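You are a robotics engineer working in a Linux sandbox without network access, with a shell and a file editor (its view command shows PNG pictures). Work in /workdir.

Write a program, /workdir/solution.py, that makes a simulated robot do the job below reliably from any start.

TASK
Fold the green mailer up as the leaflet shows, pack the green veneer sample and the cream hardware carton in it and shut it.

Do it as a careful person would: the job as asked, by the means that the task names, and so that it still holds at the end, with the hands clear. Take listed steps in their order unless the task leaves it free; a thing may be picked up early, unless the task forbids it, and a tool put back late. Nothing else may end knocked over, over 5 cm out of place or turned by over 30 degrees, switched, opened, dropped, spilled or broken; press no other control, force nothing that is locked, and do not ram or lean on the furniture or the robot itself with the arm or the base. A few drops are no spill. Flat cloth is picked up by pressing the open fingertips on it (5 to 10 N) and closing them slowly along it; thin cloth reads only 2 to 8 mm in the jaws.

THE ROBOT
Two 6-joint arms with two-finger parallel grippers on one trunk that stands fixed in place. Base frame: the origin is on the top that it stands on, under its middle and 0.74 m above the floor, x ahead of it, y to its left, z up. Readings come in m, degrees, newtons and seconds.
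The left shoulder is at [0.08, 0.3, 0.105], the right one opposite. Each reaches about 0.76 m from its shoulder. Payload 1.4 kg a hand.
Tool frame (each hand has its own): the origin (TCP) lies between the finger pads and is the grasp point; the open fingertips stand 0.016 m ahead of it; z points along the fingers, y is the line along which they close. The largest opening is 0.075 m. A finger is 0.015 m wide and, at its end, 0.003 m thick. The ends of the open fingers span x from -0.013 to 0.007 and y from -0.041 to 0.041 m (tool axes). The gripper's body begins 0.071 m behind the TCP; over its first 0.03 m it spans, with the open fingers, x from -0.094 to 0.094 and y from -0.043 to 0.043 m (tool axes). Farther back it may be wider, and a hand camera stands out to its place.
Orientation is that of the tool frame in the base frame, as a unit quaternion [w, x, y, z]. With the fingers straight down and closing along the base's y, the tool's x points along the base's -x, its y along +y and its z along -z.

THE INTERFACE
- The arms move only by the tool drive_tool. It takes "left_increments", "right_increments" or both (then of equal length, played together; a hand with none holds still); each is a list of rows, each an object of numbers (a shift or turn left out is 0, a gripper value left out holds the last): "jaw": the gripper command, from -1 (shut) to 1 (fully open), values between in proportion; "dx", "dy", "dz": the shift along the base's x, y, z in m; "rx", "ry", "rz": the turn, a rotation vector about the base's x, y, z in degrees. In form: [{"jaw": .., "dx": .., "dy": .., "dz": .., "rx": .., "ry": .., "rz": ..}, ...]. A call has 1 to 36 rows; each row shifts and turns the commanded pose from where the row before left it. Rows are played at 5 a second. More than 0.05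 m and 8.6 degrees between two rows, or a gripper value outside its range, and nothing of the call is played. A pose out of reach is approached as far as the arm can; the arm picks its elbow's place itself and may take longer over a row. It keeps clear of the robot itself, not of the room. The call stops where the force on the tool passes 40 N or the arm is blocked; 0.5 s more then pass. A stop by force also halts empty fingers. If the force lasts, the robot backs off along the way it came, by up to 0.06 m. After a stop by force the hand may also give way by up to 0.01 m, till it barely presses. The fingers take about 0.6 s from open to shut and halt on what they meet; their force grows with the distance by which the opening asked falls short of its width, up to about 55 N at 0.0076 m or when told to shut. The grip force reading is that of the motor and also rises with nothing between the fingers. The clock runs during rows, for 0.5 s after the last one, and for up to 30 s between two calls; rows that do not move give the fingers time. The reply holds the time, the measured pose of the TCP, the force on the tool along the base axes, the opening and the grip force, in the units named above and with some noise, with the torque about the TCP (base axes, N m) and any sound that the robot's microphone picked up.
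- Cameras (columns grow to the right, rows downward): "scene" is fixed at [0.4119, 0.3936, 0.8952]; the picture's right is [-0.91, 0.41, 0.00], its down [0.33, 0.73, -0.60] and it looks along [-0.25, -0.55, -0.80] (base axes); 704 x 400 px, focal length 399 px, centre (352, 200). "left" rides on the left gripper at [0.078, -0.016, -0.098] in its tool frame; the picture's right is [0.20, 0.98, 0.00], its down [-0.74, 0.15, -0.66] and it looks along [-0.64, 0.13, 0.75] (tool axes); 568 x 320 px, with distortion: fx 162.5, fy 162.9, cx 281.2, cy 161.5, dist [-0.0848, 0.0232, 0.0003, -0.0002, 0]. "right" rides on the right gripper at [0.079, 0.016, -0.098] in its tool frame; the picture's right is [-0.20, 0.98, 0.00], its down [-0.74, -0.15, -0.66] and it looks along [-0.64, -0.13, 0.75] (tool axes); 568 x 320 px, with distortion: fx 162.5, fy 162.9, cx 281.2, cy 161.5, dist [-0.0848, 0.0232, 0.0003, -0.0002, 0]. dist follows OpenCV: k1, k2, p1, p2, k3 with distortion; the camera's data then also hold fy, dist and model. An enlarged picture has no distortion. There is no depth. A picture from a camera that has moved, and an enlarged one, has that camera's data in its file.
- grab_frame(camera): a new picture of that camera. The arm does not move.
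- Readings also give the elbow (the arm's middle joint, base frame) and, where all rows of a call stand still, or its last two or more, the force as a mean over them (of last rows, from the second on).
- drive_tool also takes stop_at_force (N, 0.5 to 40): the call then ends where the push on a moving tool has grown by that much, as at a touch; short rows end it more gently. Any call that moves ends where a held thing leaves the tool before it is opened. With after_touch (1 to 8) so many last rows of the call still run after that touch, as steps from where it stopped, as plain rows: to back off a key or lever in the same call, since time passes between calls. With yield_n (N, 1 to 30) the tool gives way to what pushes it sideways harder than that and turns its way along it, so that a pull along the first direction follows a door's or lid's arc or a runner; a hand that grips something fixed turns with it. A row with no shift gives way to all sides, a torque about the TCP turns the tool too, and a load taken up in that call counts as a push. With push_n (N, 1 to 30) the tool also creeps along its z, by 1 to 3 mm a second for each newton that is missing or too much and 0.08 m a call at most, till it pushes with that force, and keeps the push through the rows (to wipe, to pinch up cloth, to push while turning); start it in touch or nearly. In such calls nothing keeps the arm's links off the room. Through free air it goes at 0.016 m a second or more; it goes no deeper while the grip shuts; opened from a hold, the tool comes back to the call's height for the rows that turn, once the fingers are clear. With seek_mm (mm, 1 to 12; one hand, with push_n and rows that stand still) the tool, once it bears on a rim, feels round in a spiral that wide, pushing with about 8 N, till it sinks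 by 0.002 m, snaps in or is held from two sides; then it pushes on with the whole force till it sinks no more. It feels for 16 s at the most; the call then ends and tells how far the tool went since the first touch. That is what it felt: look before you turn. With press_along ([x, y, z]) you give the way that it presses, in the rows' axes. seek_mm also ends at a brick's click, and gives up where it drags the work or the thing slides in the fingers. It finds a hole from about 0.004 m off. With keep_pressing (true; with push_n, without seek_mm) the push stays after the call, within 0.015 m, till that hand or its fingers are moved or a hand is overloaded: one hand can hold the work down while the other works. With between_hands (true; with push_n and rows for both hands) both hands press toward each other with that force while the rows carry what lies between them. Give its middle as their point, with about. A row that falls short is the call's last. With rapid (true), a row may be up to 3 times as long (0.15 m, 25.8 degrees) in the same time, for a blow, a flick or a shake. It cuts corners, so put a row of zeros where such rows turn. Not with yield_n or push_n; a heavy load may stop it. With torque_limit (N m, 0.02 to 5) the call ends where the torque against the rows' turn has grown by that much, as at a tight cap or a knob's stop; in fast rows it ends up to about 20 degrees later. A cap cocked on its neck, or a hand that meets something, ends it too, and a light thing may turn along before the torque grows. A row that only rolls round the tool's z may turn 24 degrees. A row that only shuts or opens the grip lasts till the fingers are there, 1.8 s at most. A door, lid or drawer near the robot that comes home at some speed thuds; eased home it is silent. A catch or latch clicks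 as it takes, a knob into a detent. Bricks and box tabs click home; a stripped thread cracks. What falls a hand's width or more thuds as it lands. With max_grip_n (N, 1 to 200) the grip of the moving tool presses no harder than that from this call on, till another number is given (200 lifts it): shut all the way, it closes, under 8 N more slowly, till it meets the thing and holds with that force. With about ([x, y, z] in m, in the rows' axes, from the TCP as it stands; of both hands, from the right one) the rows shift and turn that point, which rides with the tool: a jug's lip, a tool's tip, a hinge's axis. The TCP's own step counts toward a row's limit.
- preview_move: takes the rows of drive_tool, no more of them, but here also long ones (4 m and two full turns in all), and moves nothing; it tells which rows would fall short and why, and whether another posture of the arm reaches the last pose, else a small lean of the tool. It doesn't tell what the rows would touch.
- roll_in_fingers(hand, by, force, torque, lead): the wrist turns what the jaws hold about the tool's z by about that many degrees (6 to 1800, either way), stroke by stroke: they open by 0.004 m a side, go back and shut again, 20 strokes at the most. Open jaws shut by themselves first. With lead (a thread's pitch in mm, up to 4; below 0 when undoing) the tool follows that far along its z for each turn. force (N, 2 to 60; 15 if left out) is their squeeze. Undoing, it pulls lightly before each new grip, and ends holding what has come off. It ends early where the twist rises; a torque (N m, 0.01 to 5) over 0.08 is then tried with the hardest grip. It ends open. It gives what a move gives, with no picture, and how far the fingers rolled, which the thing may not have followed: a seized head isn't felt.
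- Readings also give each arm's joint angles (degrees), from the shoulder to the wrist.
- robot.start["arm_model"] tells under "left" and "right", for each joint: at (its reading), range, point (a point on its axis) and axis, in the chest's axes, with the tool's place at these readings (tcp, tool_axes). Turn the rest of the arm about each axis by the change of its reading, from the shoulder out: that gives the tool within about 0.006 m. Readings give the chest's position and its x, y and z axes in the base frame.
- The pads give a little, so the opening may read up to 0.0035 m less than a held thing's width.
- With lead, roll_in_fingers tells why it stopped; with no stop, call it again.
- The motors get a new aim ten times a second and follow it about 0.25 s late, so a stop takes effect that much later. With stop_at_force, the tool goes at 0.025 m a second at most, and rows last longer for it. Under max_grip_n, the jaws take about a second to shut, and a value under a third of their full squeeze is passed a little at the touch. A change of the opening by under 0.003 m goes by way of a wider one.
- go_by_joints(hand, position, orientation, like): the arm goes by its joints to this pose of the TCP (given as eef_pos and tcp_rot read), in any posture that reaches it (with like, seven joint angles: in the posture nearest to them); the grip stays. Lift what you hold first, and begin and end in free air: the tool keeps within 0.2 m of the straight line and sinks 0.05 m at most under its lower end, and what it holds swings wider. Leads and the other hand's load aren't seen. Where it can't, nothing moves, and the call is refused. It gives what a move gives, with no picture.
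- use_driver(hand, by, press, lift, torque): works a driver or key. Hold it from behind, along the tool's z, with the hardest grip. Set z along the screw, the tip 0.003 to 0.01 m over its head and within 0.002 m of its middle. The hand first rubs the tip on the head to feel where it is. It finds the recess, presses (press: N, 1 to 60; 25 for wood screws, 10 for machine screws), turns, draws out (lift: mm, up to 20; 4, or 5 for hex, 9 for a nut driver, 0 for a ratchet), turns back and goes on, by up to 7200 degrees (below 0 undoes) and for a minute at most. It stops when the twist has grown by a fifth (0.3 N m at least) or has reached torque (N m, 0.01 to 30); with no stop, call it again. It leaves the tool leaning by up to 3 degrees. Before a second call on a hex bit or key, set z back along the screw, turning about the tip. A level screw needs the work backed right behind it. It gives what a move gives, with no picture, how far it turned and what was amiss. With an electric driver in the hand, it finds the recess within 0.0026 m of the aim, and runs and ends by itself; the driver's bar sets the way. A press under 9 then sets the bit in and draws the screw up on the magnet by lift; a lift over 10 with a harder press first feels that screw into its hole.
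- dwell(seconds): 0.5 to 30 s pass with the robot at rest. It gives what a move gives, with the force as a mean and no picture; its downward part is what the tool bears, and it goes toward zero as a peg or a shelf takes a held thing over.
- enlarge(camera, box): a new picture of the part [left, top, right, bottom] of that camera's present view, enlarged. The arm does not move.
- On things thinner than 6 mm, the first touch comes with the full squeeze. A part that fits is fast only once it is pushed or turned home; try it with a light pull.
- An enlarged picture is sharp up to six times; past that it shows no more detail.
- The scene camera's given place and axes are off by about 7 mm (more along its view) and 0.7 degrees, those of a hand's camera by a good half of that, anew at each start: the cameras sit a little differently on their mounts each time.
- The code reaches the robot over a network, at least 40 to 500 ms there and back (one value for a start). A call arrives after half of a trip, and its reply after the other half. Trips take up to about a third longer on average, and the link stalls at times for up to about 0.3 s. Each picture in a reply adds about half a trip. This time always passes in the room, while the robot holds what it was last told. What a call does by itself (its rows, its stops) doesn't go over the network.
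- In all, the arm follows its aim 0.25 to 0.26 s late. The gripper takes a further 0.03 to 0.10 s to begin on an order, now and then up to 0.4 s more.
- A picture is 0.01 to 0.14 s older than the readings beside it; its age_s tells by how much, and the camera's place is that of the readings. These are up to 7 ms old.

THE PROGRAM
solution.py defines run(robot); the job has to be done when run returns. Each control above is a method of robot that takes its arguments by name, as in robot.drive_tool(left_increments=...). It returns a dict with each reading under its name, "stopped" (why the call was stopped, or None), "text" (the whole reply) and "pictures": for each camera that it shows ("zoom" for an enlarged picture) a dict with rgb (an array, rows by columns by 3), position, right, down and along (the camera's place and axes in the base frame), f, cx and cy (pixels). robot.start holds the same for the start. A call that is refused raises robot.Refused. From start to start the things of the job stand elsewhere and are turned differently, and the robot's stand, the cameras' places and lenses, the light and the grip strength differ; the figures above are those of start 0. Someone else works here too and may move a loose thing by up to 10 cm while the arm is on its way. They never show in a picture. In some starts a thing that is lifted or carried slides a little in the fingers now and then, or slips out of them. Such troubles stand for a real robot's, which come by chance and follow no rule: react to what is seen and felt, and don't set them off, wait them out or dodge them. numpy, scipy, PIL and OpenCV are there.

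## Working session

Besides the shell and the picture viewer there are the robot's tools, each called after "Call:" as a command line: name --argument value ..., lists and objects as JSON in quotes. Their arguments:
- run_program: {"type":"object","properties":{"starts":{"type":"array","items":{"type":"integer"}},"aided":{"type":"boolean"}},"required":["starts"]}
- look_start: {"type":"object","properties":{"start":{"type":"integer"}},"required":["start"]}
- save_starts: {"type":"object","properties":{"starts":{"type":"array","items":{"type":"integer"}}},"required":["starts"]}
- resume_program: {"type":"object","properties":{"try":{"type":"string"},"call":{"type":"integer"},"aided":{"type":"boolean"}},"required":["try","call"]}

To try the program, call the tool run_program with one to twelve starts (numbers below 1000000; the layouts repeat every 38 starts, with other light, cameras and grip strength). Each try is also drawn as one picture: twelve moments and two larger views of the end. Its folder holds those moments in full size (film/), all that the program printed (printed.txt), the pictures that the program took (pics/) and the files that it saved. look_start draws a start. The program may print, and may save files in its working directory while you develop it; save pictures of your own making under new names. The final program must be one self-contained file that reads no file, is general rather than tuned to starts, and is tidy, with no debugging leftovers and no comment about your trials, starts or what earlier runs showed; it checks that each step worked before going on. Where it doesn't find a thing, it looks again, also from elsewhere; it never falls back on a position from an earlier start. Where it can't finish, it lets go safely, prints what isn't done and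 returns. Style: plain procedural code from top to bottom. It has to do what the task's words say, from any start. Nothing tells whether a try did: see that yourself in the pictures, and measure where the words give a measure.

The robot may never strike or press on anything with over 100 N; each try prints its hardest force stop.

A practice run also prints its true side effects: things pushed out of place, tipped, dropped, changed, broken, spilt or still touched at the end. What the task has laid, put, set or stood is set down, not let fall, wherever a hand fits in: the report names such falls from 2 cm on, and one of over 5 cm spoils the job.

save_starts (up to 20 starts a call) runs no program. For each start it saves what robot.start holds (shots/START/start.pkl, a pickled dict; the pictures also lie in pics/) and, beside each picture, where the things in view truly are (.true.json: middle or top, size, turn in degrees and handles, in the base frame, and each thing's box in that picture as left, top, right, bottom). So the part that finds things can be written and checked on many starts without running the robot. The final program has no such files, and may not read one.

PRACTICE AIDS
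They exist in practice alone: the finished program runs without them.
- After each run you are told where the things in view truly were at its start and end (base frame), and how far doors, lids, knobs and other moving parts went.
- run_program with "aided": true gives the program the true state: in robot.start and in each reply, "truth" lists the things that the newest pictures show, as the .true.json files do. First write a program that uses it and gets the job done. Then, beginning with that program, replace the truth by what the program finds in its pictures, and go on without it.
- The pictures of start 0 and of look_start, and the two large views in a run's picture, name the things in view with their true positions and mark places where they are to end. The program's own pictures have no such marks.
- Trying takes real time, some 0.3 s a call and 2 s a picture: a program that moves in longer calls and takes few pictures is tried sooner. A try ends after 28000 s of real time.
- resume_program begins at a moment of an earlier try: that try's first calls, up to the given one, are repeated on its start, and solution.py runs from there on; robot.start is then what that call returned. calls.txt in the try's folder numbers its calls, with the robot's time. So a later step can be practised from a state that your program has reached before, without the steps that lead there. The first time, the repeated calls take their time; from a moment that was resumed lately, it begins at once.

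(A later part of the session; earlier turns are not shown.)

```bash
cd /workdir && ls . src dev tmp | head -120 && cat mk && wc -l src/* dev/x*.py && cat src/1_arm.py src/2_box.py
```

```text
.:
dev
lg
mk
pics
runs
shots
solution.py
src
start0
tmp

dev:
base0.py
base1.py
base2.py
body.py
cal26.py
e1.py
e10.py
e11.py
e12.py
e2.py
e3.py
e4.py
e5.py
e6.py
e7.py
e8.py
e9.py
kin.py
lib.py
mock.py
model.py
mont.py
x.py
x1.py

src:
1_arm.py
2_box.py
3_move.py
4_see.py
5_folds.py

tmp:
a.png
cal.pkl
cal.py
cal2.py
cal3.py
fg.py
lay.py
leaf.png
m0.png
m12.png
m18.png
m30.png
m6.png
mock
ov.py
rect.npy
rect.py
t1.py
top.py
#!/bin/bash
cd /workdir; if [ -z "$1" ]; then cat src/*.py > solution.py; else cat src/*.py dev/x.py "$@" > solution.py; fi
  163 src/1_arm.py
   90 src/2_box.py
  150 src/3_move.py
  215 src/4_see.py
   23 src/5_folds.py
   57 dev/x.py
   34 dev/x1.py
  732 total
"""Fold the green mailer, pack the veneer sample and the hardware carton in it and shut it.

Lengths are in metres and angles in degrees. The mailer's own axes are u (along the front wall),
v (toward the lid) and z; a name that ends in + or - is the panel on that side of u.
"""
import cv2
import numpy as np
from scipy.spatial.transform import Rotation

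X, Y, Z = np.eye(3)
SIDE = {'left': 1.0, 'right': -1.0}
OTHER = {'left': 'right', 'right': 'left'}
STATE = {}


class Trouble(Exception):
    """A step could not be done."""


# ---------------------------------------------------------------- the arms

JOINT_LOW = np.array([-148, -88, 24, -88, 2, -118.])
JOINT_HIGH = np.array([173, 118, 175, 88, 178, 118.])
MOTOR_GIVE = np.degrees(1 / np.array([80, 80, 80, 10, 10, 10.]))    # degrees per N m
LINK_GIVE = np.array([0.06, 0.06, 0.04, 0.58, 0.7, 0.7])            # the same, unseen by the motors
TIP = np.array([-0.001, 0, 0.015])
OPEN = 0.075
# An arm's errors: six joint offsets, the camera's shift and turn, the foot's shift and tilt.
ERROR_GUESS = np.r_[np.zeros(16), -1.0]
ERROR_SPREAD = np.r_[1.2, 0.8, 0.8, 2.5, 2.5, 2.5, [0.004] * 3, [0.35] * 3, 0.012, 0.004, 0.003, 0.4, 0.6]


def sin(deg):
    return np.sin(np.radians(deg))


def cos(deg):
    return np.cos(np.radians(deg))


def unit(v):
    return v / np.linalg.norm(v, axis=-1, keepdims=True)


def rot(axis, deg):
    K = np.cross(np.eye(3), unit(np.asarray(axis, float)))
    deg = np.asarray(deg, float)[..., None, None]
    return np.eye(3) + sin(deg) * K + (1 - cos(deg)) * (K @ K)


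def turn_of(vector):
    return Rotation.from_rotvec(vector, degrees=True).as_matrix()


def turn_between(R0, R1):
    return Rotation.from_matrix(R1 @ np.swapaxes(R0, -1, -2)).as_rotvec(degrees=True)


def foot_of(hand):
    return np.array([0.06, 0.3 * SIDE[hand], 0.105])


def forward(hand, q):
    """The TCP's place and axes, and each joint's place and axis, for one or many postures."""
    s, q = SIDE[hand], np.moveaxis(np.asarray(q, float), -1, 0)
    swing = rot(Z, -s * q[0])
    pitch = swing @ rot(Y, q[1] + q[2] + q[3] - 180)
    lean = pitch @ rot(X, s * (q[4] - 90))
    R = lean @ rot(Z, s * q[5]) * [-1, 1, -1]
    shoulder = foot_of(hand) + swing @ [0.02, 0, 0]
    elbow = shoulder + swing @ rot(Y, q[1]) @ [0, 0, 0.264]
    wrist = elbow + swing @ rot(Y, q[1] + q[2] - 90) @ [0.245, 0, 0.06]
    knuckle = wrist + pitch @ [0, 0, -0.074]
    places = np.stack([shoulder - swing @ [0.02, 0, 0], shoulder, elbow, wrist, knuckle, knuckle], -2)
    axes = np.stack([-s * swing @ Z, swing @ Y, swing @ Y, swing @ Y, s * pitch @ X, s * lean @ Z], -2)
    return knuckle + R @ [0.044, 0, 0.1663], R, places, axes


def inverse(hand, p, R):
    """The joint angles for a pose of the TCP; out of reach, the elbow's falls below its range."""
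    s = SIDE[hand]
    w = p - R @ [0.044, 0, 0.1663] - foot_of(hand)
    swing = np.arctan2(w[..., 1], w[..., 0])
    M = rot(Z, -np.degrees(swing)) @ R * [-1, 1, -1]
    pitch = np.arctan2(M[..., 0, 2], M[..., 2, 2])
    lean = np.arcsin(np.clip(-M[..., 1, 2], -1, 1))
    roll = np.arctan2(M[..., 1, 0], M[..., 1, 1])
    r = np.hypot(w[..., 0], w[..., 1]) - 0.02 + 0.074 * np.sin(pitch)
    z = w[..., 2] + 0.074 * np.cos(pitch)
    upper, fore = 0.264, np.hypot(0.245, 0.06)
    c = (r * r + z * z - upper ** 2 - fore ** 2) / (2 * upper * fore)
    bend = np.arccos(np.clip(c, -1, 1))
    shoulder = np.arctan2(r, z) - np.arctan2(fore * np.sin(bend), upper + fore * np.cos(bend))
    elbow = bend + np.arctan2(0.06, 0.245)
    return np.degrees(np.stack([-s * swing, shoulder, elbow - np.maximum(c - 1, 0),
                                pitch - shoulder - elbow + np.pi, np.pi / 2 + s * lean, s * roll], -1))


def joint_room(q):
    return np.minimum(q - JOINT_LOW, JOINT_HIGH - q).min(-1)


def joint_torques(places, axes, point, force):
    return (np.cross(point[..., None, :] - places, force[..., None, :]) * axes).sum(-1)


def sag(hand, q):
    """How far the arm's weight bends each joint beyond its reading."""
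    p, R, places, axes = forward(hand, q)
    loads = ((1.4, places[..., 1:3, :].mean(-2)), (1.0, places[..., 2:4, :].mean(-2)),
             (0.45, places[..., 4, :] + 0.04 * SIDE[hand] * axes[..., 4, :]),
             (0.4, p + R @ [-0.044, 0, -0.16]), (0.7, p + R @ [-0.035, 0, -0.09]))
    return LINK_GIVE * sum(joint_torques(places, axes, middle, -9.8 * mass * Z) * (np.arange(6) <= link + 1)
                           for link, (mass, middle) in enumerate(loads))


def true_forward(hand, q):
    """Like forward, from the joints' readings to where the arm really is."""
    error, foot = STATE['error'][hand], foot_of(hand)
    tilt, shift = turn_of([*error[15:], 0]), foot + error[12:15]
    p, R, places, axes = forward(hand, q + error[:6] + sag(hand, q))
    return (p - foot) @ tilt.T + shift, tilt @ R, (places - foot) @ tilt.T + shift, axes @ tilt.T


def true_inverse(hand, p, R):
    error, foot = STATE['error'][hand], foot_of(hand)
    tilt = turn_of([*error[15:], 0])
    q = inverse(hand, (p - foot - error[12:15]) @ tilt + foot, tilt.T @ R) - error[:6]
    return q - sag(hand, q)


def read_pose(hand):
    w, *xyz = STATE['reading'][hand + '_tcp_rot']
    return np.array(STATE['reading'][hand + '_eef_pos'], float), Rotation.from_quat([*xyz, w]).as_matrix()


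def joints(hand):
    return inverse(hand, *read_pose(hand))


def opening(hand):
    return STATE['reading'][hand + '_width']


def arm_balls(hand, q, width):
    """Balls (x, y, z, radius) that cover the hand (the first 15), the upper arm (6) and the forearm."""
    p, R, places, axes = true_forward(hand, q)
    w, s = width / 2 + 0.003, SIDE[hand]
    finger = np.array([[-0.002, w, 0.009, 0.007], [-0.011, w, -0.010, 0.018],
                       [-0.02, w, -0.04, 0.027], [-0.068, w, -0.05, 0.027]])
    tool = np.vstack([finger, finger * [1, -1, 1, 1],
                      [[-0.025, 0, -0.085, 0.048], [-0.06, 0, -0.085, 0.048], [-0.044, 0, -0.13, 0.04],
                       [-0.044, 0, -0.166, 0.045], [0.015, 0, -0.13, 0.02], [0.05, -0.01 * s, -0.122, 0.02],
                       [0.083, -0.016 * s, -0.106, 0.024]]])
    shoulder, elbow, wrist, knuckle = (places[..., j, :] for j in (1, 2, 3, 4))
    bend = elbow + 0.057 * (wrist - elbow) + 0.231 * np.cross(wrist - elbow, axes[..., 2, :])
    links = [shoulder + (elbow - shoulder) * t for t in np.linspace(0, 1, 6)]
    links += [bend + (wrist - bend) * t for t in np.linspace(0.2, 1, 5)] + [knuckle + 0.065 * s * axes[..., 4, :]]
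    middles = np.concatenate([p[..., None, :] + tool[:, :3] @ np.swapaxes(R, -1, -2), np.stack(links, -2)], -2)
    radii = np.r_[tool[:, 3], 0.065, [0.045] * 4, 0.058, [0.045] * 5, 0.048]
    return np.concatenate([middles, np.broadcast_to(radii[:, None], middles.shape[:-1] + (1,))], -1)


# ---------------------------------------------------------------- the mailer and what stands round it

CARD = 0.003
POST = np.array([[0, 0, z, 0.05 if z < 0.1 else 0.028] for z in np.arange(0.02, 0.9, 0.03)])


def make_panels():
    """The flat blank: for each panel its parent, a point on its hinge, the hinge's axis and its outline."""
    def strip(u, v0, v1):
        return [(-u, v0), (u, v0), (u, v1), (-u, v1)]
    tuck = [(-82, 227), (82, 227), (82, 260.3), (79.2, 270.8), (71.5, 278.5), (61, 281.3),
            (-61, 281.3), (-71.5, 278.5), (-79.2, 270.8), (-82, 260.3)]
    ear = [(95.2, 59.6), (143.5, 59.6), (147, 63.2), (147, 99.6), (122, 113.4), (95.2, 115.2)]
    wing = [(87.3, 120.3), (95.6, 121.4), (102, 124), (111, 130), (121, 140.3), (129.5, 152),
            (138, 166.3), (138, 201.8), (87.3, 220.2)]
    table = [('base', None, (0, 0), (1, 0), strip(98.3, -56.5, 56.5)),
             ('front', 'base', (0, -56.5), (-1, 0), strip(95.2, -117.3, -56.5)),
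             ('back', 'base', (0, 56.5), (1, 0), strip(95.2, 56.5, 117.5)),
             ('lid', 'back', (0, 117.5), (1, 0), strip(87.3, 117.5, 227)),
             ('tuck', 'lid', (0, 227), (1, 0), tuck)]
    for s, tag in ((1, '+'), (-1, '-')):
        for name, parent, outline in (
                ('outer', 'base', [(98.3, -57.6), (159.7, -57.6), (159.7, 57.6), (98.3, 57.6)]),
                ('top', 'outer' + tag, [(159.7, -53.6), (166.2, -53.6), (166.2, 53.6), (159.7, 53.6)]),
                ('inner', 'top' + tag, [(166.2, -53.3), (224.8, -50.6), (224.8, 50.6), (166.2, 53.3)]),
                ('front ear', 'front', [(u, -v) for u, v in ear[::-1]]),
                ('back ear', 'back', ear), ('wing', 'lid', wing)):
            hinge = min(u for u, v in outline)
            table.append((name + tag, parent, (s * hinge, 0), (0, -s), [(s * u, v) for u, v in outline][::s]))
    panels = {}
    for name, parent, hinge, axis, outline in table:
        outline = np.array(outline) / 1000
        normals = unit(np.roll(outline, -1, 0) - outline) @ [[0, -1], [1, 0]]
        panels[name] = dict(parent=parent, hinge=np.array([*hinge, 1.5]) / 1000, axis=np.array([*axis, 0.]),
                            outline=outline, normals=normals, limits=(normals * outline).sum(1))
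    return panels


PANELS = make_panels()
NAMES = list(PANELS)
FLAT = dict({name: 0.0 for name in NAMES[1:]}, x=0.0, y=0.0, yaw=0.0)


def panel_frames(box):
    """Where each panel is: the turn and shift from the flat blank's axes to the base frame."""
    frames = {'base': (rot(Z, box['yaw']), np.array([box['x'], box['y'], 0]))}
    for name in NAMES[1:]:
        panel = PANELS[name]
        R, t = frames[panel['parent']]
        turn = rot(panel['axis'], box[name])
        frames[name] = (R @ turn, t + R @ (panel['hinge'] - turn @ panel['hinge']))
    return frames


def beyond_outline(name, points):
    return (points[..., :2] @ PANELS[name]['normals'].T - PANELS[name]['limits']).max(-1)


def card_distance(frames, points, names=NAMES):
    distance = np.inf
    for name in names:
        flat = (points - frames[name][1]) @ frames[name][0]
        distance = np.minimum(distance, np.hypot(np.maximum(beyond_outline(name, flat), 0), flat[..., 2] - CARD / 2))
    return distance - CARD / 2


def ball_gap(balls, others):
    """The least gap between each set of balls and the others."""
    c, o = balls[..., :3], others[:, :3]
    squares = (c * c).sum(-1)[..., None] - 2 * c @ o.T + (o * o).sum(-1)
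    return (np.sqrt(np.maximum(squares, 0)) - balls[..., 3:] - others[:, 3]).min((-1, -2), initial=1)


def arm_room(hand, q, width, box=None, other=None):
    """The least gap between the arm and itself, the post, the things, and if given the mailer and the other arm."""
    balls = arm_balls(hand, q, width)
    c, r = balls[..., :3], balls[..., 3]
    own = np.linalg.norm(c[..., :15, None, :] - c[..., None, 15:20, :], axis=-1)
    foot = [[*foot_of(hand)[:2], 0.03, 0.045]]
    gaps = [(own - r[..., :15, None] - r[..., None, 15:20]).min((-1, -2)) + 0.01,
            ball_gap(balls[..., :15, :], np.array(foot)),
            ball_gap(np.delete(balls, 15, -2), np.vstack([POST, STATE['obstacles']])),
            (c[..., 2] - r)[..., 10:].min(-1)]
    if box is not None:
        gaps += [np.delete(card_distance(panel_frames(box), c) - r, 15, -1).min(-1), (c[..., 2] - r).min(-1) - 0.012]
    if other is not None:
        gaps.append(ball_gap(balls, other) - 0.005)
    return np.min(gaps, 0)
```

```bash
cd /workdir && cat src/3_move.py src/4_see.py src/5_folds.py dev/x.py dev/x1.py dev/lib.py dev/cal26.py
```

```text
# ---------------------------------------------------------------- moving

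def tool_axes(along, camera_side):
    """The tool's axes from the way its fingers point and the side that its camera is on."""
    z = unit(np.asarray(along, float))
    x = unit(camera_side - z * (z @ camera_side))
    return np.column_stack([x, np.cross(z, x), z])


def step(point, R, width, finger=0, force=(0, 0, 0), pace=0.03):
    """A waypoint with the fingertips' middle, or the tip of finger 1 or -1, at the point, pressing with the force."""
    at = TIP + finger * width / 2 * Y
    return dict(p=np.asarray(point, float) - R @ at, R=R, width=width, at=at, force=np.asarray(force, float), pace=pace)


def backed_off(way, distance, direction=None):
    """The waypoint drawn back along the fingers, or moved in the given direction, without its force."""
    direction = -way['R'][:, 2] if direction is None else direction
    return dict(way, p=way['p'] + distance * direction, force=np.zeros(3))


def placed(ways, R, t):
    return [dict(way, p=t + R @ way['p'], R=R @ way['R'], force=R @ way['force']) for way in ways]


def on_box(ways, box):
    return placed(ways, rot(Z, box['yaw']), np.array([box['x'], box['y'], 0]))


def mirrored(ways, side):
    """The waypoints for the mailer's + side, turned into those for the given side."""
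    M = np.array([side, 1, 1.])
    return [dict(way, p=way['p'] * M, R=M[:, None] * way['R'] * [1, side, 1], at=way['at'] * [1, side, 1],
                 force=way['force'] * M) for way in ways]


def between(a, b, share):
    way = {key: a[key] + (b[key] - a[key]) * share for key in ('p', 'width', 'at', 'force', 'pace')}
    return dict(way, R=turn_of(turn_between(a['R'], b['R']) * share) @ a['R'])


def postures(hand, ways):
    """The joint commands for the waypoints: the soft joints are aimed past them to make the force."""
    p, R, at, force = (np.array([way[key] for way in ways]) for key in ('p', 'R', 'at', 'force'))
    q = true_inverse(hand, p, R)
    places, axes = true_forward(hand, q)[2:]
    torques = joint_torques(places, axes, p + np.einsum('nij,nj->ni', R, at), force)
    return q + (MOTOR_GIVE + LINK_GIVE) * torques


def take_pose(hand):
    """Take the pose where the hand stands as the one last commanded."""
    STATE['command'][hand] = joints(hand)
    p, R = true_forward(hand, joints(hand))[:2]
    STATE['way'][hand] = step(p + R @ TIP, R, opening(hand))


def play(tracks, **options):
    """Send each hand's postures and openings, one a row."""
    rows = {}
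    for hand, (q, widths) in tracks.items():
        if joint_room(q[-1]) < 0 or joint_room(q).min() < min(0, joint_room(STATE['command'][hand])) - 0.5:
            raise Trouble('the %s arm cannot reach a pose' % hand)
        p, R = forward(hand, np.vstack([STATE['command'][hand], q]))[:2]
        numbers = np.c_[np.diff(p, axis=0), turn_between(R[:-1], R[1:]), np.clip(np.array(widths) / OPEN * 2 - 1, -1, 1)]
        rows[hand] = [dict(zip(('dx', 'dy', 'dz', 'rx', 'ry', 'rz', 'jaw'), row)) for row in numbers.tolist()]
    for first in range(0, len(q), 36):
        reply = STATE['robot'].drive_tool(**{hand + '_increments': rows[hand][first:first + 36] for hand in rows}, **options)
        STATE['reading'] = reply
        STATE['heard'] += reply['text']
        if reply['stopped'] or 'out of reach' in reply['text']:
            for hand in tracks:
                take_pose(hand)
            raise Trouble('a move was cut short (%s)' % (reply['stopped'] or 'out of reach'))
    for hand, (q, widths) in tracks.items():
        STATE['command'][hand] = q[-1]


def move_hands(paths, rest=0, **options):
    """Take the hands through their waypoints together, on straight lines."""
    fine = {hand: [STATE['way'][hand]] for hand in paths}
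    for goals in zip(*paths.values()):
        legs = [(hand, fine[hand][-1], goal) for hand, goal in zip(paths, goals)]
        count = max(max(np.linalg.norm(b['p'] - a['p']) / b['pace'], np.linalg.norm(turn_between(a['R'], b['R'])) / 7.5,
                        abs(b['width'] - a['width']) / 0.02) + np.linalg.norm(b['force'] - a['force']) / 5
                    for _, a, b in legs)
        for hand, a, b in legs:
            fine[hand] += [between(a, b, share) for share in np.linspace(0, 1, int(count + 0.99) + 1)[1:-1]] + [b]
    fine = {hand: ways[1:] + ways[-1:] * rest for hand, ways in fine.items()}
    play({hand: (postures(hand, ways), [way['width'] for way in ways]) for hand, ways in fine.items()}, **options)
    for hand, ways in fine.items():
        STATE['way'][hand] = ways[-1]


def move(hand, ways, rest=0, **options):
    move_hands({hand: ways}, rest, **options)


def route(hand, goal, width):
    """Postures that lead through free air to the goal, or None."""
    start, other = STATE['command'][hand], arm_balls(OTHER[hand], joints(OTHER[hand]), OPEN)

    def room(q):
        return arm_room(hand, q, width, STATE['box'], other)
    first, last = np.minimum(room(np.array([start, goal])) - 0.002, 0.02)

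    def free(q):
        away = [abs(q - end).max(-1) * 0.0006 for end in (start, goal)]
        return (room(q) > np.minimum(0.02, np.minimum(first + away[0], last + away[1]))).all(0)
    if free(np.linspace(start, goal, 50)):
        return [start, goal]
    rng = np.random.default_rng(0)
    for spread in (10, 15, 20, 25, 30, 40, 50):
        ends = np.linspace(start, goal, 9)[rng.integers(0, 4, (150, 2)) + [0, 5]]
        bends = np.clip(ends + spread * (rng.normal(size=(150, 1, 6)) + 0.5 * rng.normal(size=ends.shape)),
                        JOINT_LOW + 4, JOINT_HIGH - 4)
        tries = np.concatenate([0 * bends[:, :1] + start, bends, 0 * bends[:, :1] + goal], 1)
        for count in (2, 7):
            tries = tries[free(np.linspace(tries[:, :-1], tries[:, 1:], count)).all(1)]
        for corners in tries[np.argsort(abs(np.diff(tries, axis=1)).max(2).sum(1))]:
            if free(np.linspace(corners[:-1], corners[1:], 40)).all():
                return list(corners)
    return None


def travel(hand, way):
    """Go through free air to the waypoint."""
    corners = route(hand, postures(hand, [way])[0], max(way['width'], opening(hand)))
    if corners is None:
        raise Trouble('the %s arm finds no free way' % hand)
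    q = np.vstack([np.linspace(a, b, 100) for a, b in zip(corners, corners[1:])])
    p, R = forward(hand, q)[:2]
    effort = np.max([np.linalg.norm(np.diff(p, axis=0), axis=1) / 0.04, abs(np.diff(q, axis=0)).max(1) / 9,
                     np.linalg.norm(turn_between(R[:-1], R[1:]), axis=1) / 8], 0)
    effort = np.r_[0, np.cumsum(effort)]
    marks = np.linspace(0, effort[-1], int(effort[-1]) + 2)[1:]
    q = np.column_stack([np.interp(marks, effort, column) for column in q.T])
    play({hand: (q, [STATE['way'][hand]['width']] * (len(q) // 3) + [way['width']] * (len(q) - len(q) // 3))})
    STATE['way'][hand] = way


def visit(hand, ways, **options):
    travel(hand, ways[0])
    move(hand, ways[1:], **options)


def pause(seconds):
    STATE['reading'] = STATE['robot'].dwell(seconds=seconds)


# ---------------------------------------------------------------- seeing

def rim_samples(step=0.005):
    rows = []
    for k, name in enumerate(NAMES):
        outline = PANELS[name]['outline']
        for a, b in zip(outline, np.roll(outline, -1, 0)):
            length = np.linalg.norm(b - a)
            n = max(1, int(length / step))
            for t in (np.arange(n) + 0.5) / n:
                p = a + (b - a) * t
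                if not (name == 'front' and abs(p[0]) < 0.013 and p[1] < -0.1):
                    rows.append([k, *p, *(b - a) / length])
    return np.array(rows)


RIM = rim_samples()


def project(cam, points):
    d = (points - cam['p']) @ cam['R']
    z = np.maximum(d[..., 2], 1e-3)
    x, y = d[..., 0] / z, d[..., 1] / z
    k1, k2, p1, p2, k3 = cam['dist']
    r2 = np.minimum(x * x + y * y, 8)
    g = 1 + r2 * (k1 + r2 * (k2 + r2 * k3))
    return np.stack([cam['cx'] + cam['fx'] * (x * g + 2 * p1 * x * y + p2 * (r2 + 2 * x * x)),
                     cam['cy'] + cam['fy'] * (y * g + 2 * p2 * x * y + p1 * (r2 + 2 * y * y))], -1)


def camera_of(picture):
    rgb = cv2.GaussianBlur(picture['rgb'].astype(np.float32), (0, 0), 0.7)
    return dict(rgb=rgb, p=np.array(picture['position'], float),
                R=np.column_stack([picture['right'], picture['down'], picture['along']]),
                fx=picture['f'], fy=picture.get('fy', picture['f']), cx=picture['cx'] - 0.5, cy=picture['cy'] - 0.5,
                dist=picture.get('dist', [0] * 5))


def panel_hits(frames, eye, points):
    """For each panel and each ray from the eye through a point: where it is hit (1 = at the point)."""
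    hits = np.full((len(NAMES), len(points)), np.inf)
    for k, name in enumerate(NAMES):
        R, t = frames[name]
        o, d = (eye - t) @ R, (points - eye) @ R
        s = ((CARD if o[2] > 0 else 0) - o[2]) / (d[:, 2] + 1e-12)
        p = o[:2] + s[:, None] * d[:, :2]
        hits[k] = np.where((beyond_outline(name, p) < 0.0005) & (s > 0), s, np.inf)
    return hits


def hidden_by(spheres, eye, points):
    ray = points - eye
    length = np.linalg.norm(ray, axis=1)
    c = spheres[:, :3] - eye
    along = np.clip(ray @ c.T / length[:, None], 0, length[:, None])
    miss = (c * c).sum(1) - 2 * along * (ray @ c.T) / length[:, None] + along ** 2
    return ((miss < spheres[:, 3] ** 2) & ((c * c).sum(1) > (spheres[:, 3] + 0.03) ** 2)).any(1)


def sample(image, uv):
    uv = uv.astype(np.float32)
    return cv2.remap(image, uv[..., 0], uv[..., 1], cv2.INTER_LINEAR, borderMode=cv2.BORDER_REPLICATE)


def greenness(rgb):
    return (rgb[..., 1] - rgb[..., 0]) / (rgb[..., 1] + rgb[..., 0] + 12)


def outline_in_view(frames, cam):
    """The points of the box's silhouette that the camera sees, with their normals in the picture."""
    k = RIM[:, 0].astype(int)
    R = np.array([frames[n][0] for n in NAMES])[k]
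    t = np.array([frames[n][1] for n in NAMES])[k]
    facing = ((cam['p'] - t) * R[:, :, 2]).sum(1) > CARD / 2
    P = t + np.einsum('nij,nj->ni', R, np.c_[RIM[:, 1:3], facing * CARD])
    along = np.einsum('nij,nj->ni', R[:, :, :2], RIM[:, 3:5]) * np.where(facing, 1, -1)[:, None]
    ray = P - cam['p']
    out = np.cross(ray, along)
    out *= (3 / cam['fx'] * (ray @ cam['R'][:, 2]) / np.linalg.norm(out, axis=1) + 0.003 / np.linalg.norm(out, axis=1))[:, None]
    uv = project(cam, P)
    tangent = project(cam, P + 0.001 * along) - uv
    normal = np.c_[-tangent[:, 1], tangent[:, 0]] / (np.linalg.norm(tangent, axis=1)[:, None] + 1e-9)
    height, width = cam['rgb'].shape[:2]
    ok = (ray @ cam['R'][:, 2] > 0.02) & (uv > 4).all(1) & (uv < (width - 5, height - 5)).all(1)
    ok &= np.isinf(panel_hits(frames, cam['p'], P + out)).all(0)
    ok &= ~hidden_by(cam['robot'], cam['p'], P)
    return k[ok], P[ok], uv[ok], normal[ok]


def edge_offsets(cam, uv, normal, reach):
    """How far along each normal the green ends, in pixels; nan where it does not."""
    t = np.arange(-reach - 3, reach + 3.1, 0.5)
    rgb = sample(cam['rgb'], uv[:, None] + t[None, :, None] * normal[:, None])
    green, excess = greenness(rgb), rgb[..., 1] - rgb[..., 0]
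    drop = excess[:, 3:-7] - excess[:, 7:-3]
    real = (green[:, :-10] > 0.09) & (green[:, 10:] < 0.06)
    real[:, 1:-1] &= (drop[:, 1:-1] >= drop[:, 2:]) & (drop[:, 1:-1] >= drop[:, :-2])
    real &= drop > 0.35 * (excess[:, :-10] - excess[:, 10:])
    real[:, [0, -1]] = False
    t = t[5:-5]
    best = np.clip(np.where(real, -abs(t), -1e9).argmax(1), 1, len(t) - 2)
    i = np.arange(len(uv))
    a, b, c = drop[i, best - 1], drop[i, best], drop[i, best + 1]
    return np.where(real[i, best], t[best] + 0.25 * (a - c) / np.minimum(a - 2 * b + c, -1e-6), np.nan)


def ancestors(name):
    return [] if name is None else [name] + ancestors(PANELS[name]['parent'])


MOVED_BY = {n: np.array([n in ancestors(m) for m in NAMES]) for n in NAMES}


def fit_box(box, cams, free, reaches=(24, 16, 10, 6, 4, 3, 3)):
    """Adjust the values named in free (name -> how far it may be off), and each camera, to the pictures."""
    box, cams, names = dict(box), [dict(c) for c in cams], list(free)
    sigma = np.r_[[free[n] for n in names], np.ravel([c['sigma'] for c in cams])]
    total = np.zeros(len(sigma))
    for reach in reaches:
        frames = panel_frames(box)
        rows, offsets = [np.zeros((0, len(sigma)))], [np.zeros(0)]
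        for j, cam in enumerate(cams):
            k, P, uv, normal = outline_in_view(frames, cam)
            off = edge_offsets(cam, uv, normal, reach) if len(k) else np.zeros(0)
            cam['seen'] = (k, uv, normal, off)
            grad = np.stack([((project(cam, P + 1e-4 * e) - uv) * normal).sum(1) * 1e4 for e in np.eye(3)], 1)
            J = np.zeros((len(k), len(sigma)))
            for i, name in enumerate(names):
                if name in 'xy':
                    J[:, i] = grad[:, 'xy'.index(name)]
                    continue
                R, t = frames.get(name, frames['base'])
                axis, at = (Z, t) if name == 'yaw' else (R @ PANELS[name]['axis'], t + R @ PANELS[name]['hinge'])
                J[:, i] = np.radians((np.cross(axis, P - at) * grad).sum(1)) * MOVED_BY.get(name, MOVED_BY['base'])[k]
            J[:, len(names) + 6 * j:][:, :6] = -np.c_[grad, np.radians(np.cross(P - cam['pivot'], grad))]
            rows.append(J[np.isfinite(off)])
            offsets.append(off[np.isfinite(off)])
        J, off = np.vstack(rows) * sigma, np.concatenate(offsets)
        step = np.zeros(len(sigma))
        for scale in (reach / 2, reach / 3, reach / 5, reach / 5):
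            w = 0.25 / (1 + ((off - J @ step) / max(scale, 0.6)) ** 2) ** 2 / max(1, reach / 4) ** 2
            H = J.T @ (J * w[:, None]) + np.eye(len(sigma))
            step = np.linalg.solve(H, J.T @ (w * off) - total)
        total += step
        step = step * sigma
        for name, d in zip(names, step):
            box[name] += d
        for cam, d in zip(cams, step[len(names):].reshape(-1, 6)):
            turn = turn_of(d[3:])
            cam['p'], cam['R'] = cam['pivot'] + d[:3] + turn @ (cam['p'] - cam['pivot']), turn @ cam['R']
            cam['pivot'] = cam['pivot'] + d[:3]
    return box, cams, np.linalg.inv(H) * np.outer(sigma, sigma)


def hand_camera(cam):
    """Set a hand's camera where the arm's errors, as far as they are known, put it."""
    error = STATE['error'][cam['name']]
    p, R = true_forward(cam['name'], cam['q'])[:2]
    return dict(cam, p=p + R @ (cam['mount'][0] + error[6:9]), R=R @ turn_of(error[9:12]) @ cam['mount'][1], pivot=p)


def view_of(name, picture):
    """A picture with its camera's corrected place, and the balls of the robot that may hide things in it."""
    cam = dict(camera_of(picture), name=name, sigma=STATE['doubt'][name],
               robot=np.vstack([POST] + [arm_balls(hand, joints(hand), opening(hand)) for hand in SIDE]))
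    if name == 'scene':
        p, R = STATE.setdefault('scene', (cam['p'], cam['R']))
        return dict(cam, p=p, R=R, pivot=p)
    p, R = read_pose(name)
    mount = STATE['mount'].setdefault(name, ((cam['p'] - p) @ R, Rotation.from_matrix(R.T @ cam['R']).as_matrix()))
    return hand_camera(dict(cam, q=joints(name), mount=mount))


def snap(name):
    return view_of(name, STATE['robot'].grab_frame(camera=name)['pictures'][name])


def agreement(cam):
    """The share of the expected outline that was found in the picture."""
    off = cam['seen'][3]
    return (abs(off) < 1.2).sum() / (len(off) + 10)


def solve_errors(sightings, places):
    """Find both arms' errors, and the mailer's places, from where the hands' cameras saw it."""
    hands = list(SIDE)
    spread = np.r_[ERROR_SPREAD, ERROR_SPREAD, [0.03, 0.03, 5] * len(places)]
    guess = np.r_[ERROR_GUESS, ERROR_GUESS, np.ravel(places)]
    values = np.r_[STATE['error'][hands[0]], STATE['error'][hands[1]], np.ravel(places)]
    for round_ in range(6):
        H, g = np.diag(spread ** -2.0), (guess - values) / spread ** 2
        for cam, k, seen_p, seen_R, doubt in sightings:
            x, y, yaw = values[34 + 3 * k:][:3]
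            now, middle = hand_camera(cam), np.array([x, y, 0])
            p, R, joint_places, axes = true_forward(cam['name'], cam['q'])
            turn = rot(Z, yaw) @ seen_R @ now['R'].T
            miss = np.r_[middle + rot(Z, yaw) @ seen_p + turn @ (p - now['p']) - p, turn_between(np.eye(3), turn)]

            def turning(about, at):
                return np.c_[np.radians(np.cross(about, p - at)), about].T
            J = np.zeros((6, len(values)))
            J[:, 17 * hands.index(cam['name']):][:, :17] = np.c_[
                turning(axes, joint_places), np.r_[R, 0 * R], turning(R.T, now['p']), np.eye(6, 3),
                turning(np.eye(2, 3), foot_of(cam['name']))]
            J[:, 34 + 3 * k:][:, :3] = -np.c_[np.eye(6, 2), turning(Z[None], middle)]
            weight = np.linalg.inv(doubt + np.diag([0.0005] * 3 + [0.1] * 3) ** 2)
            if round_ > 1:
                weight /= 1 + miss @ weight @ miss / 12
            H += J.T @ weight @ J
            g += J.T @ weight @ miss
        values = values + np.linalg.solve(H, g)
        STATE['error'] = {hands[0]: values[:17], hands[1]: values[17:34]}
    return values[34:].reshape(-1, 3)


# ---------------------------------------------------------------- the hands' paths, in the mailer's axes

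def pinch_lift_path(hinge, out, length, camera_side, top):
    """One finger presses beside the hinge, the other nips the flat flap's edge, and the hand tips over."""
    def axes(tip_over):
        return tool_axes(out * sin(tip_over) - Z * cos(tip_over), camera_side)
    outer = np.sign(axes(0)[:, 1] @ out)
    beside = hinge + out * (length + 0.005)
    heel = beside - OPEN * out + CARD * Z
    ways = [step(beside + 0.05 * Z, axes(-6), OPEN, outer),
            step(beside + 0.008 * Z, axes(-6), OPEN, outer, pace=0.02),
            step(beside, axes(-6), OPEN, outer, -4 * Z, pace=0.004),
            step((beside + heel) / 2, axes(-3.5), OPEN, 0, -16 * Z)]
    for share in (0.25, 0.5, 0.75, 1, 1):
        width = OPEN - share * 0.005
        way = step(heel + out * width / 2 * (1 - 0.6 * share) - 0.001 * Z, axes(share - 3.5), width, -0.6 * share * outer, -17 * Z)
        ways.append(dict(way, width=OPEN - 0.016 * share))
    for angle in np.r_[0, np.linspace(4, top, int(top / 7.4) + 1)]:
        way = step(heel + 0.003 * sin(angle) * Z, axes(angle), OPEN - 0.005 - 0.003 * sin(angle), -outer, -17 * Z)
        ways.append(dict(way, width=0.053))
    return ways


# ---- experiment helpers
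import pickle,traceback,re
from PIL import Image
np.set_printoptions(precision=4,suppress=True,linewidth=170)
DBG=dict(T={},pics=[],seen=set(),n=0)
def log(*a):
    if 'f' not in DBG: DBG['f']=open('log.txt','w')
    print(*a,file=DBG['f']); DBG['f'].flush()
TN={'front':'front wall','back':'back wall','lid':'lid','tuck':'tuck flap'}
for t_,s_ in (('+','right'),('-','left')): TN.update({'outer'+t_:s_+' outer wall','top'+t_:s_+' wall top','inner'+t_:s_+' inner wall','front ear'+t_:s_+' front ear','back ear'+t_:s_+' back ear','wing'+t_:s_+' lid wing'})
SH=lambda n:''.join(w[0] for w in n.split())+n[-1] if n[-1] in '+-' else n[0].upper()
def tbox(T=None):
    T=T or DBG['T']; m=T['green mailer']
    b=dict(FLAT,x=m['centre'][0],y=m['centre'][1],yaw=m['yaw'],**{n:T['green mailer '+t]['now'] for n,t in TN.items() if 'green mailer '+t in T})
    return b
def sbox(b,names=NAMES[1:]): return 'M%.0f,%.0f,%.0f '%(b['x']*1000,b['y']*1000,b['yaw'])+' '.join('%s=%.0f'%(SH(n),b[n]) for n in names if abs(b[n])>0.9)
def tstate():
    if 'green mailer' not in DBG['T']: return ''
    b=tbox(); old=DBG.setdefault('old',dict(FLAT)); ch=[n for n in NAMES[1:] if abs(b[n]-old[n])>1.4]; old.update({n:b[n] for n in ch}); t=DBG['T']['green mailer']['tilt']
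    return 'M%.0f,%.0f,%.0f '%(b['x']*1000,b['y']*1000,b['yaw'])+('tilt%d '%t if t else '')+' '.join('%s=%.0f'%(SH(n),b[n]) for n in ch)
class Spy:
    def __init__(s,r): s.r=r; s.start=r.start; s.Refused=r.Refused; s.upd(r.start)
    def upd(s,r):
        for x in r.get('truth') or []: DBG['T'][x['name']]=x
    def __getattr__(s,n):
        def f(**k):
            r=getattr(s.r,n)(**k); s.upd(r); DBG['n']+=1
            ex=[l for l in r.get('text','').split('\n') if l and not re.match('time|left_|right_|chest|left joints|right joints|stops so far',l)]
            if ex and n in('drive_tool','dwell'): log('  !',DBG['n'],' | '.join(ex)[:260])
            for c,p in (r.get('pictures') or {}).items(): DBG['pics'].append((DBG['n'],k.get('camera'),p,{a:b for a,b in STATE['reading'].items() if a not in('pictures','truth')},dict(DBG['T'])))
            return r
        return f
def say(tag,h=None):
    s=''
    if h:
        w=STATE['way'][h]; p,R=true_forward(h,joints(h))[:2]; B=rot(Z,STATE['box']['yaw']); r=STATE['reading']
        s='%s err%s rot%s F%s w%.1f g%.0f'%(h[0],np.round(1000*(p+R@w['at']-w['p']-w['R']@w['at'])@B).astype(int),np.round(turn_between(w['R'],R)@B).astype(int),np.round(np.array(r[h+'_contact_force'])@B).astype(int),1000*opening(h),r[h+'_grip_force'])
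    log('#%d'%DBG['n'],tag,s,tstate())
def shot(name,cam='scene',at=(0,0,0.05),rad=0.16):
    if cam!='scene': im=STATE['robot'].grab_frame(camera=cam)['pictures'][cam]['rgb']
    else:
        c=DBG.get('sc') or DBG.setdefault('sc',snap('scene')); b=STATE['box']; p=rot(Z,b['yaw'])@at+[b['x'],b['y'],0]; uv=project(c,p); s=rad*c['fx']/np.linalg.norm(p-c['p'])
        im=STATE['robot'].enlarge(camera='scene',box=[int(max(0,uv[0]-s)),int(max(0,uv[1]-s)),int(min(704,uv[0]+s)),int(min(400,uv[1]+s))])['pictures']['zoom']['rgb']
    Image.fromarray(im).save(name+'.png')
def sync():
    if not hasattr(STATE['robot'].r,'rep'): STATE['box']=tbox()
    return STATE['box']
def begin(robot,**saved):
    STATE.update(robot=Spy(robot),reading=robot.start,error={h:ERROR_GUESS for h in SIDE},command={},way={},mount={},heard='',obstacles=np.zeros((0,4)),doubt={n:[0.0008]*3+[0.15]*3 for n in('left','right','scene')})
    STATE.update(saved)
    if 'left_eef_pos' not in robot.start: pause(0.5)
    for h in SIDE: take_pose(h)
    DBG['sc']=snap('scene'); STATE['box']=tbox()
def run(robot):
    try: main(robot)
    except Exception: log(traceback.format_exc()[-700:])
    finally: pickle.dump(DBG['pics'],open('pics.pkl','wb'))
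PARK=np.array([-10,-20,103,70,90,0.])
def qway(h,q,w=OPEN):
    p,R=true_forward(h,np.array(q,float))[:2]; return step(p+R@TIP,R,w)
def park(h): travel(h,qway(h,PARK))
def unpinch(h,ways,box):
    move(h,on_box([dict(ways[-6],force=-5*Z),dict(backed_off(ways[-6],0.003,Z),width=OPEN)],box),rest=1); 
    move(h,on_box([dict(backed_off(ways[-6],0.06,Z),width=OPEN)],box)); say('free',h)
def main(robot):
    begin(robot,**CAL); park('left'); h='right'
    for n,(cs,w) in enumerate(((Z,0),(Z,OPEN),(Y,0))):
        travel(h,step([0.5,-0.15,0.13],tool_axes(X,cs),w)); pause(0.5); b=STATE['box']; shot(f'g{n}',at=rot(Z,-b['yaw'])@[0.42-b['x'],-0.15-b['y'],0.13],rad=0.12)
    box=sync(); H=np.array([-0.03,-0.0565,0]); ways=pinch_lift_path(H,-Y,0.0608,-X,60)
    visit(h,on_box(ways[:9],box),max_grip_n=15); say('nip',h)
    move(h,on_box(ways[9:],box)); say('top',h); unpinch(h,ways,box); shot('a')
    box=sync(); ax=lambda t:tool_axes(-Y*sin(t)-Z*cos(t),-X); f=np.sign(ax(0)[:,1]@Y); heel=H+[0,0.004,0.003]
    move(h,on_box([step(heel+0.05*Z,ax(0),OPEN,f),step(heel+0.008*Z,ax(0),OPEN,f),step(heel,ax(0),OPEN,f,-16*Z,pace=0.005)],box),max_grip_n=30); say('heel',h)
    for w in (0.045,0.02,0.003):
        move(h,on_box([step(heel,ax(0),w,f,-16*Z,pace=0.003)],box)); say(w,h)
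    for t in (30,52,58):
        move(h,on_box([step(H+0.0015*Z-0.009*ax(t)[:,2],ax(t),0,0,-4*Z)],box)); say(t,h)
    shot('b')
    move(h,on_box([step(H+0.0015*Z-0.011*ax(-6)[:,2],ax(-6),w) for w in (0,0.04)],box),rest=2); say('open',h)
    move(h,[backed_off(STATE['way'][h],0.08)]); park(h); shot('c'); say('parked'); box=sync()
    h='left'; R=ax(box['front']-90); g=step([0,-0.0565,0.0015]-0.022*R[:,2],R,0.04)
    visit(h,on_box([backed_off(g,0.07),g,dict(g,width=0)],box),rest=2,max_grip_n=200); say('grip',h); g['width']=0
    for z in (0.03,0.07): move(h,on_box([backed_off(g,z,Z)],box),rest=2); say('lift',h)
    shot('d',rad=0.3); say('')
    path=[dict(box)]+[dict(box,x=0.3,y=0,yaw=y) for y in np.linspace(box['yaw'],-90,20)]+[dict(box,x=0.21,y=0,yaw=-90)]
    move(h,[on_box([backed_off(g,0.002,Z)],b)[0] for b in path]); say('carried',h); box=STATE['box']=path[-1]; g['width']=0.04
    move(h,on_box([g,g,g,backed_off(g,0.07)],box)); park(h); shot('e',rad=0.3); box=sync(); say('')
    ways=pinch_lift_path(np.array([-0.108,0.0565,0]),Y,0.058,-X,45)
    visit(h,on_box(ways[:9],box),max_grip_n=15); say('nip',h); shot('f',h)
    move(h,on_box(ways[9:],box)); shot('g',h); say('top',h); shot('h')
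    move(h,on_box([dict(ways[-5],force=-5*Z),dict(backed_off(ways[-5],0.003,Z),width=0.073)],box),rest=1); move(h,[backed_off(STATE['way'][h],0.07)]); park(h); shot('i',rad=0.3); say('end')
import glob as _g
for _f in sorted(_g.glob('/workdir/src/*.py'))+['/workdir/dev/x.py']: exec(compile(open(_f).read(),_f,'exec'))
STATE.update(error={h:ERROR_GUESS for h in SIDE},command={},way={},mount={},heard='',obstacles=np.zeros((0,4)),doubt={n:[0.01]*3+[4]*3 for n in('left','right','scene')})
CAL=dict(error={'left':np.array([-0.59197, -0.17107, 0.66234, 1.44657, -2.37984, -1.70659, 0.00056, 0.0029, -0.0003, -0.6097, 0.09217, -0.0156, 0.01142, 0.00019, -0.00203, -0.15282, -0.97421]),'right':np.array([-1.07442, 0.51829, -0.08896, -0.49702, -2.86326, 3.62453, 0.00048, -0.00074, -0.00238, 0.18418, 0.3404, 0.08415, -0.00284, -0.00381, -0.0011, -0.27526, -1.46498])},scene=(np.array([0.34691, -0.05924, 1.0489]),np.array([[0.15969, 0.977678, -0.136661], [0.987101, -0.156347, 0.035422], [0.013227, -0.140454, -0.990011]])))
```

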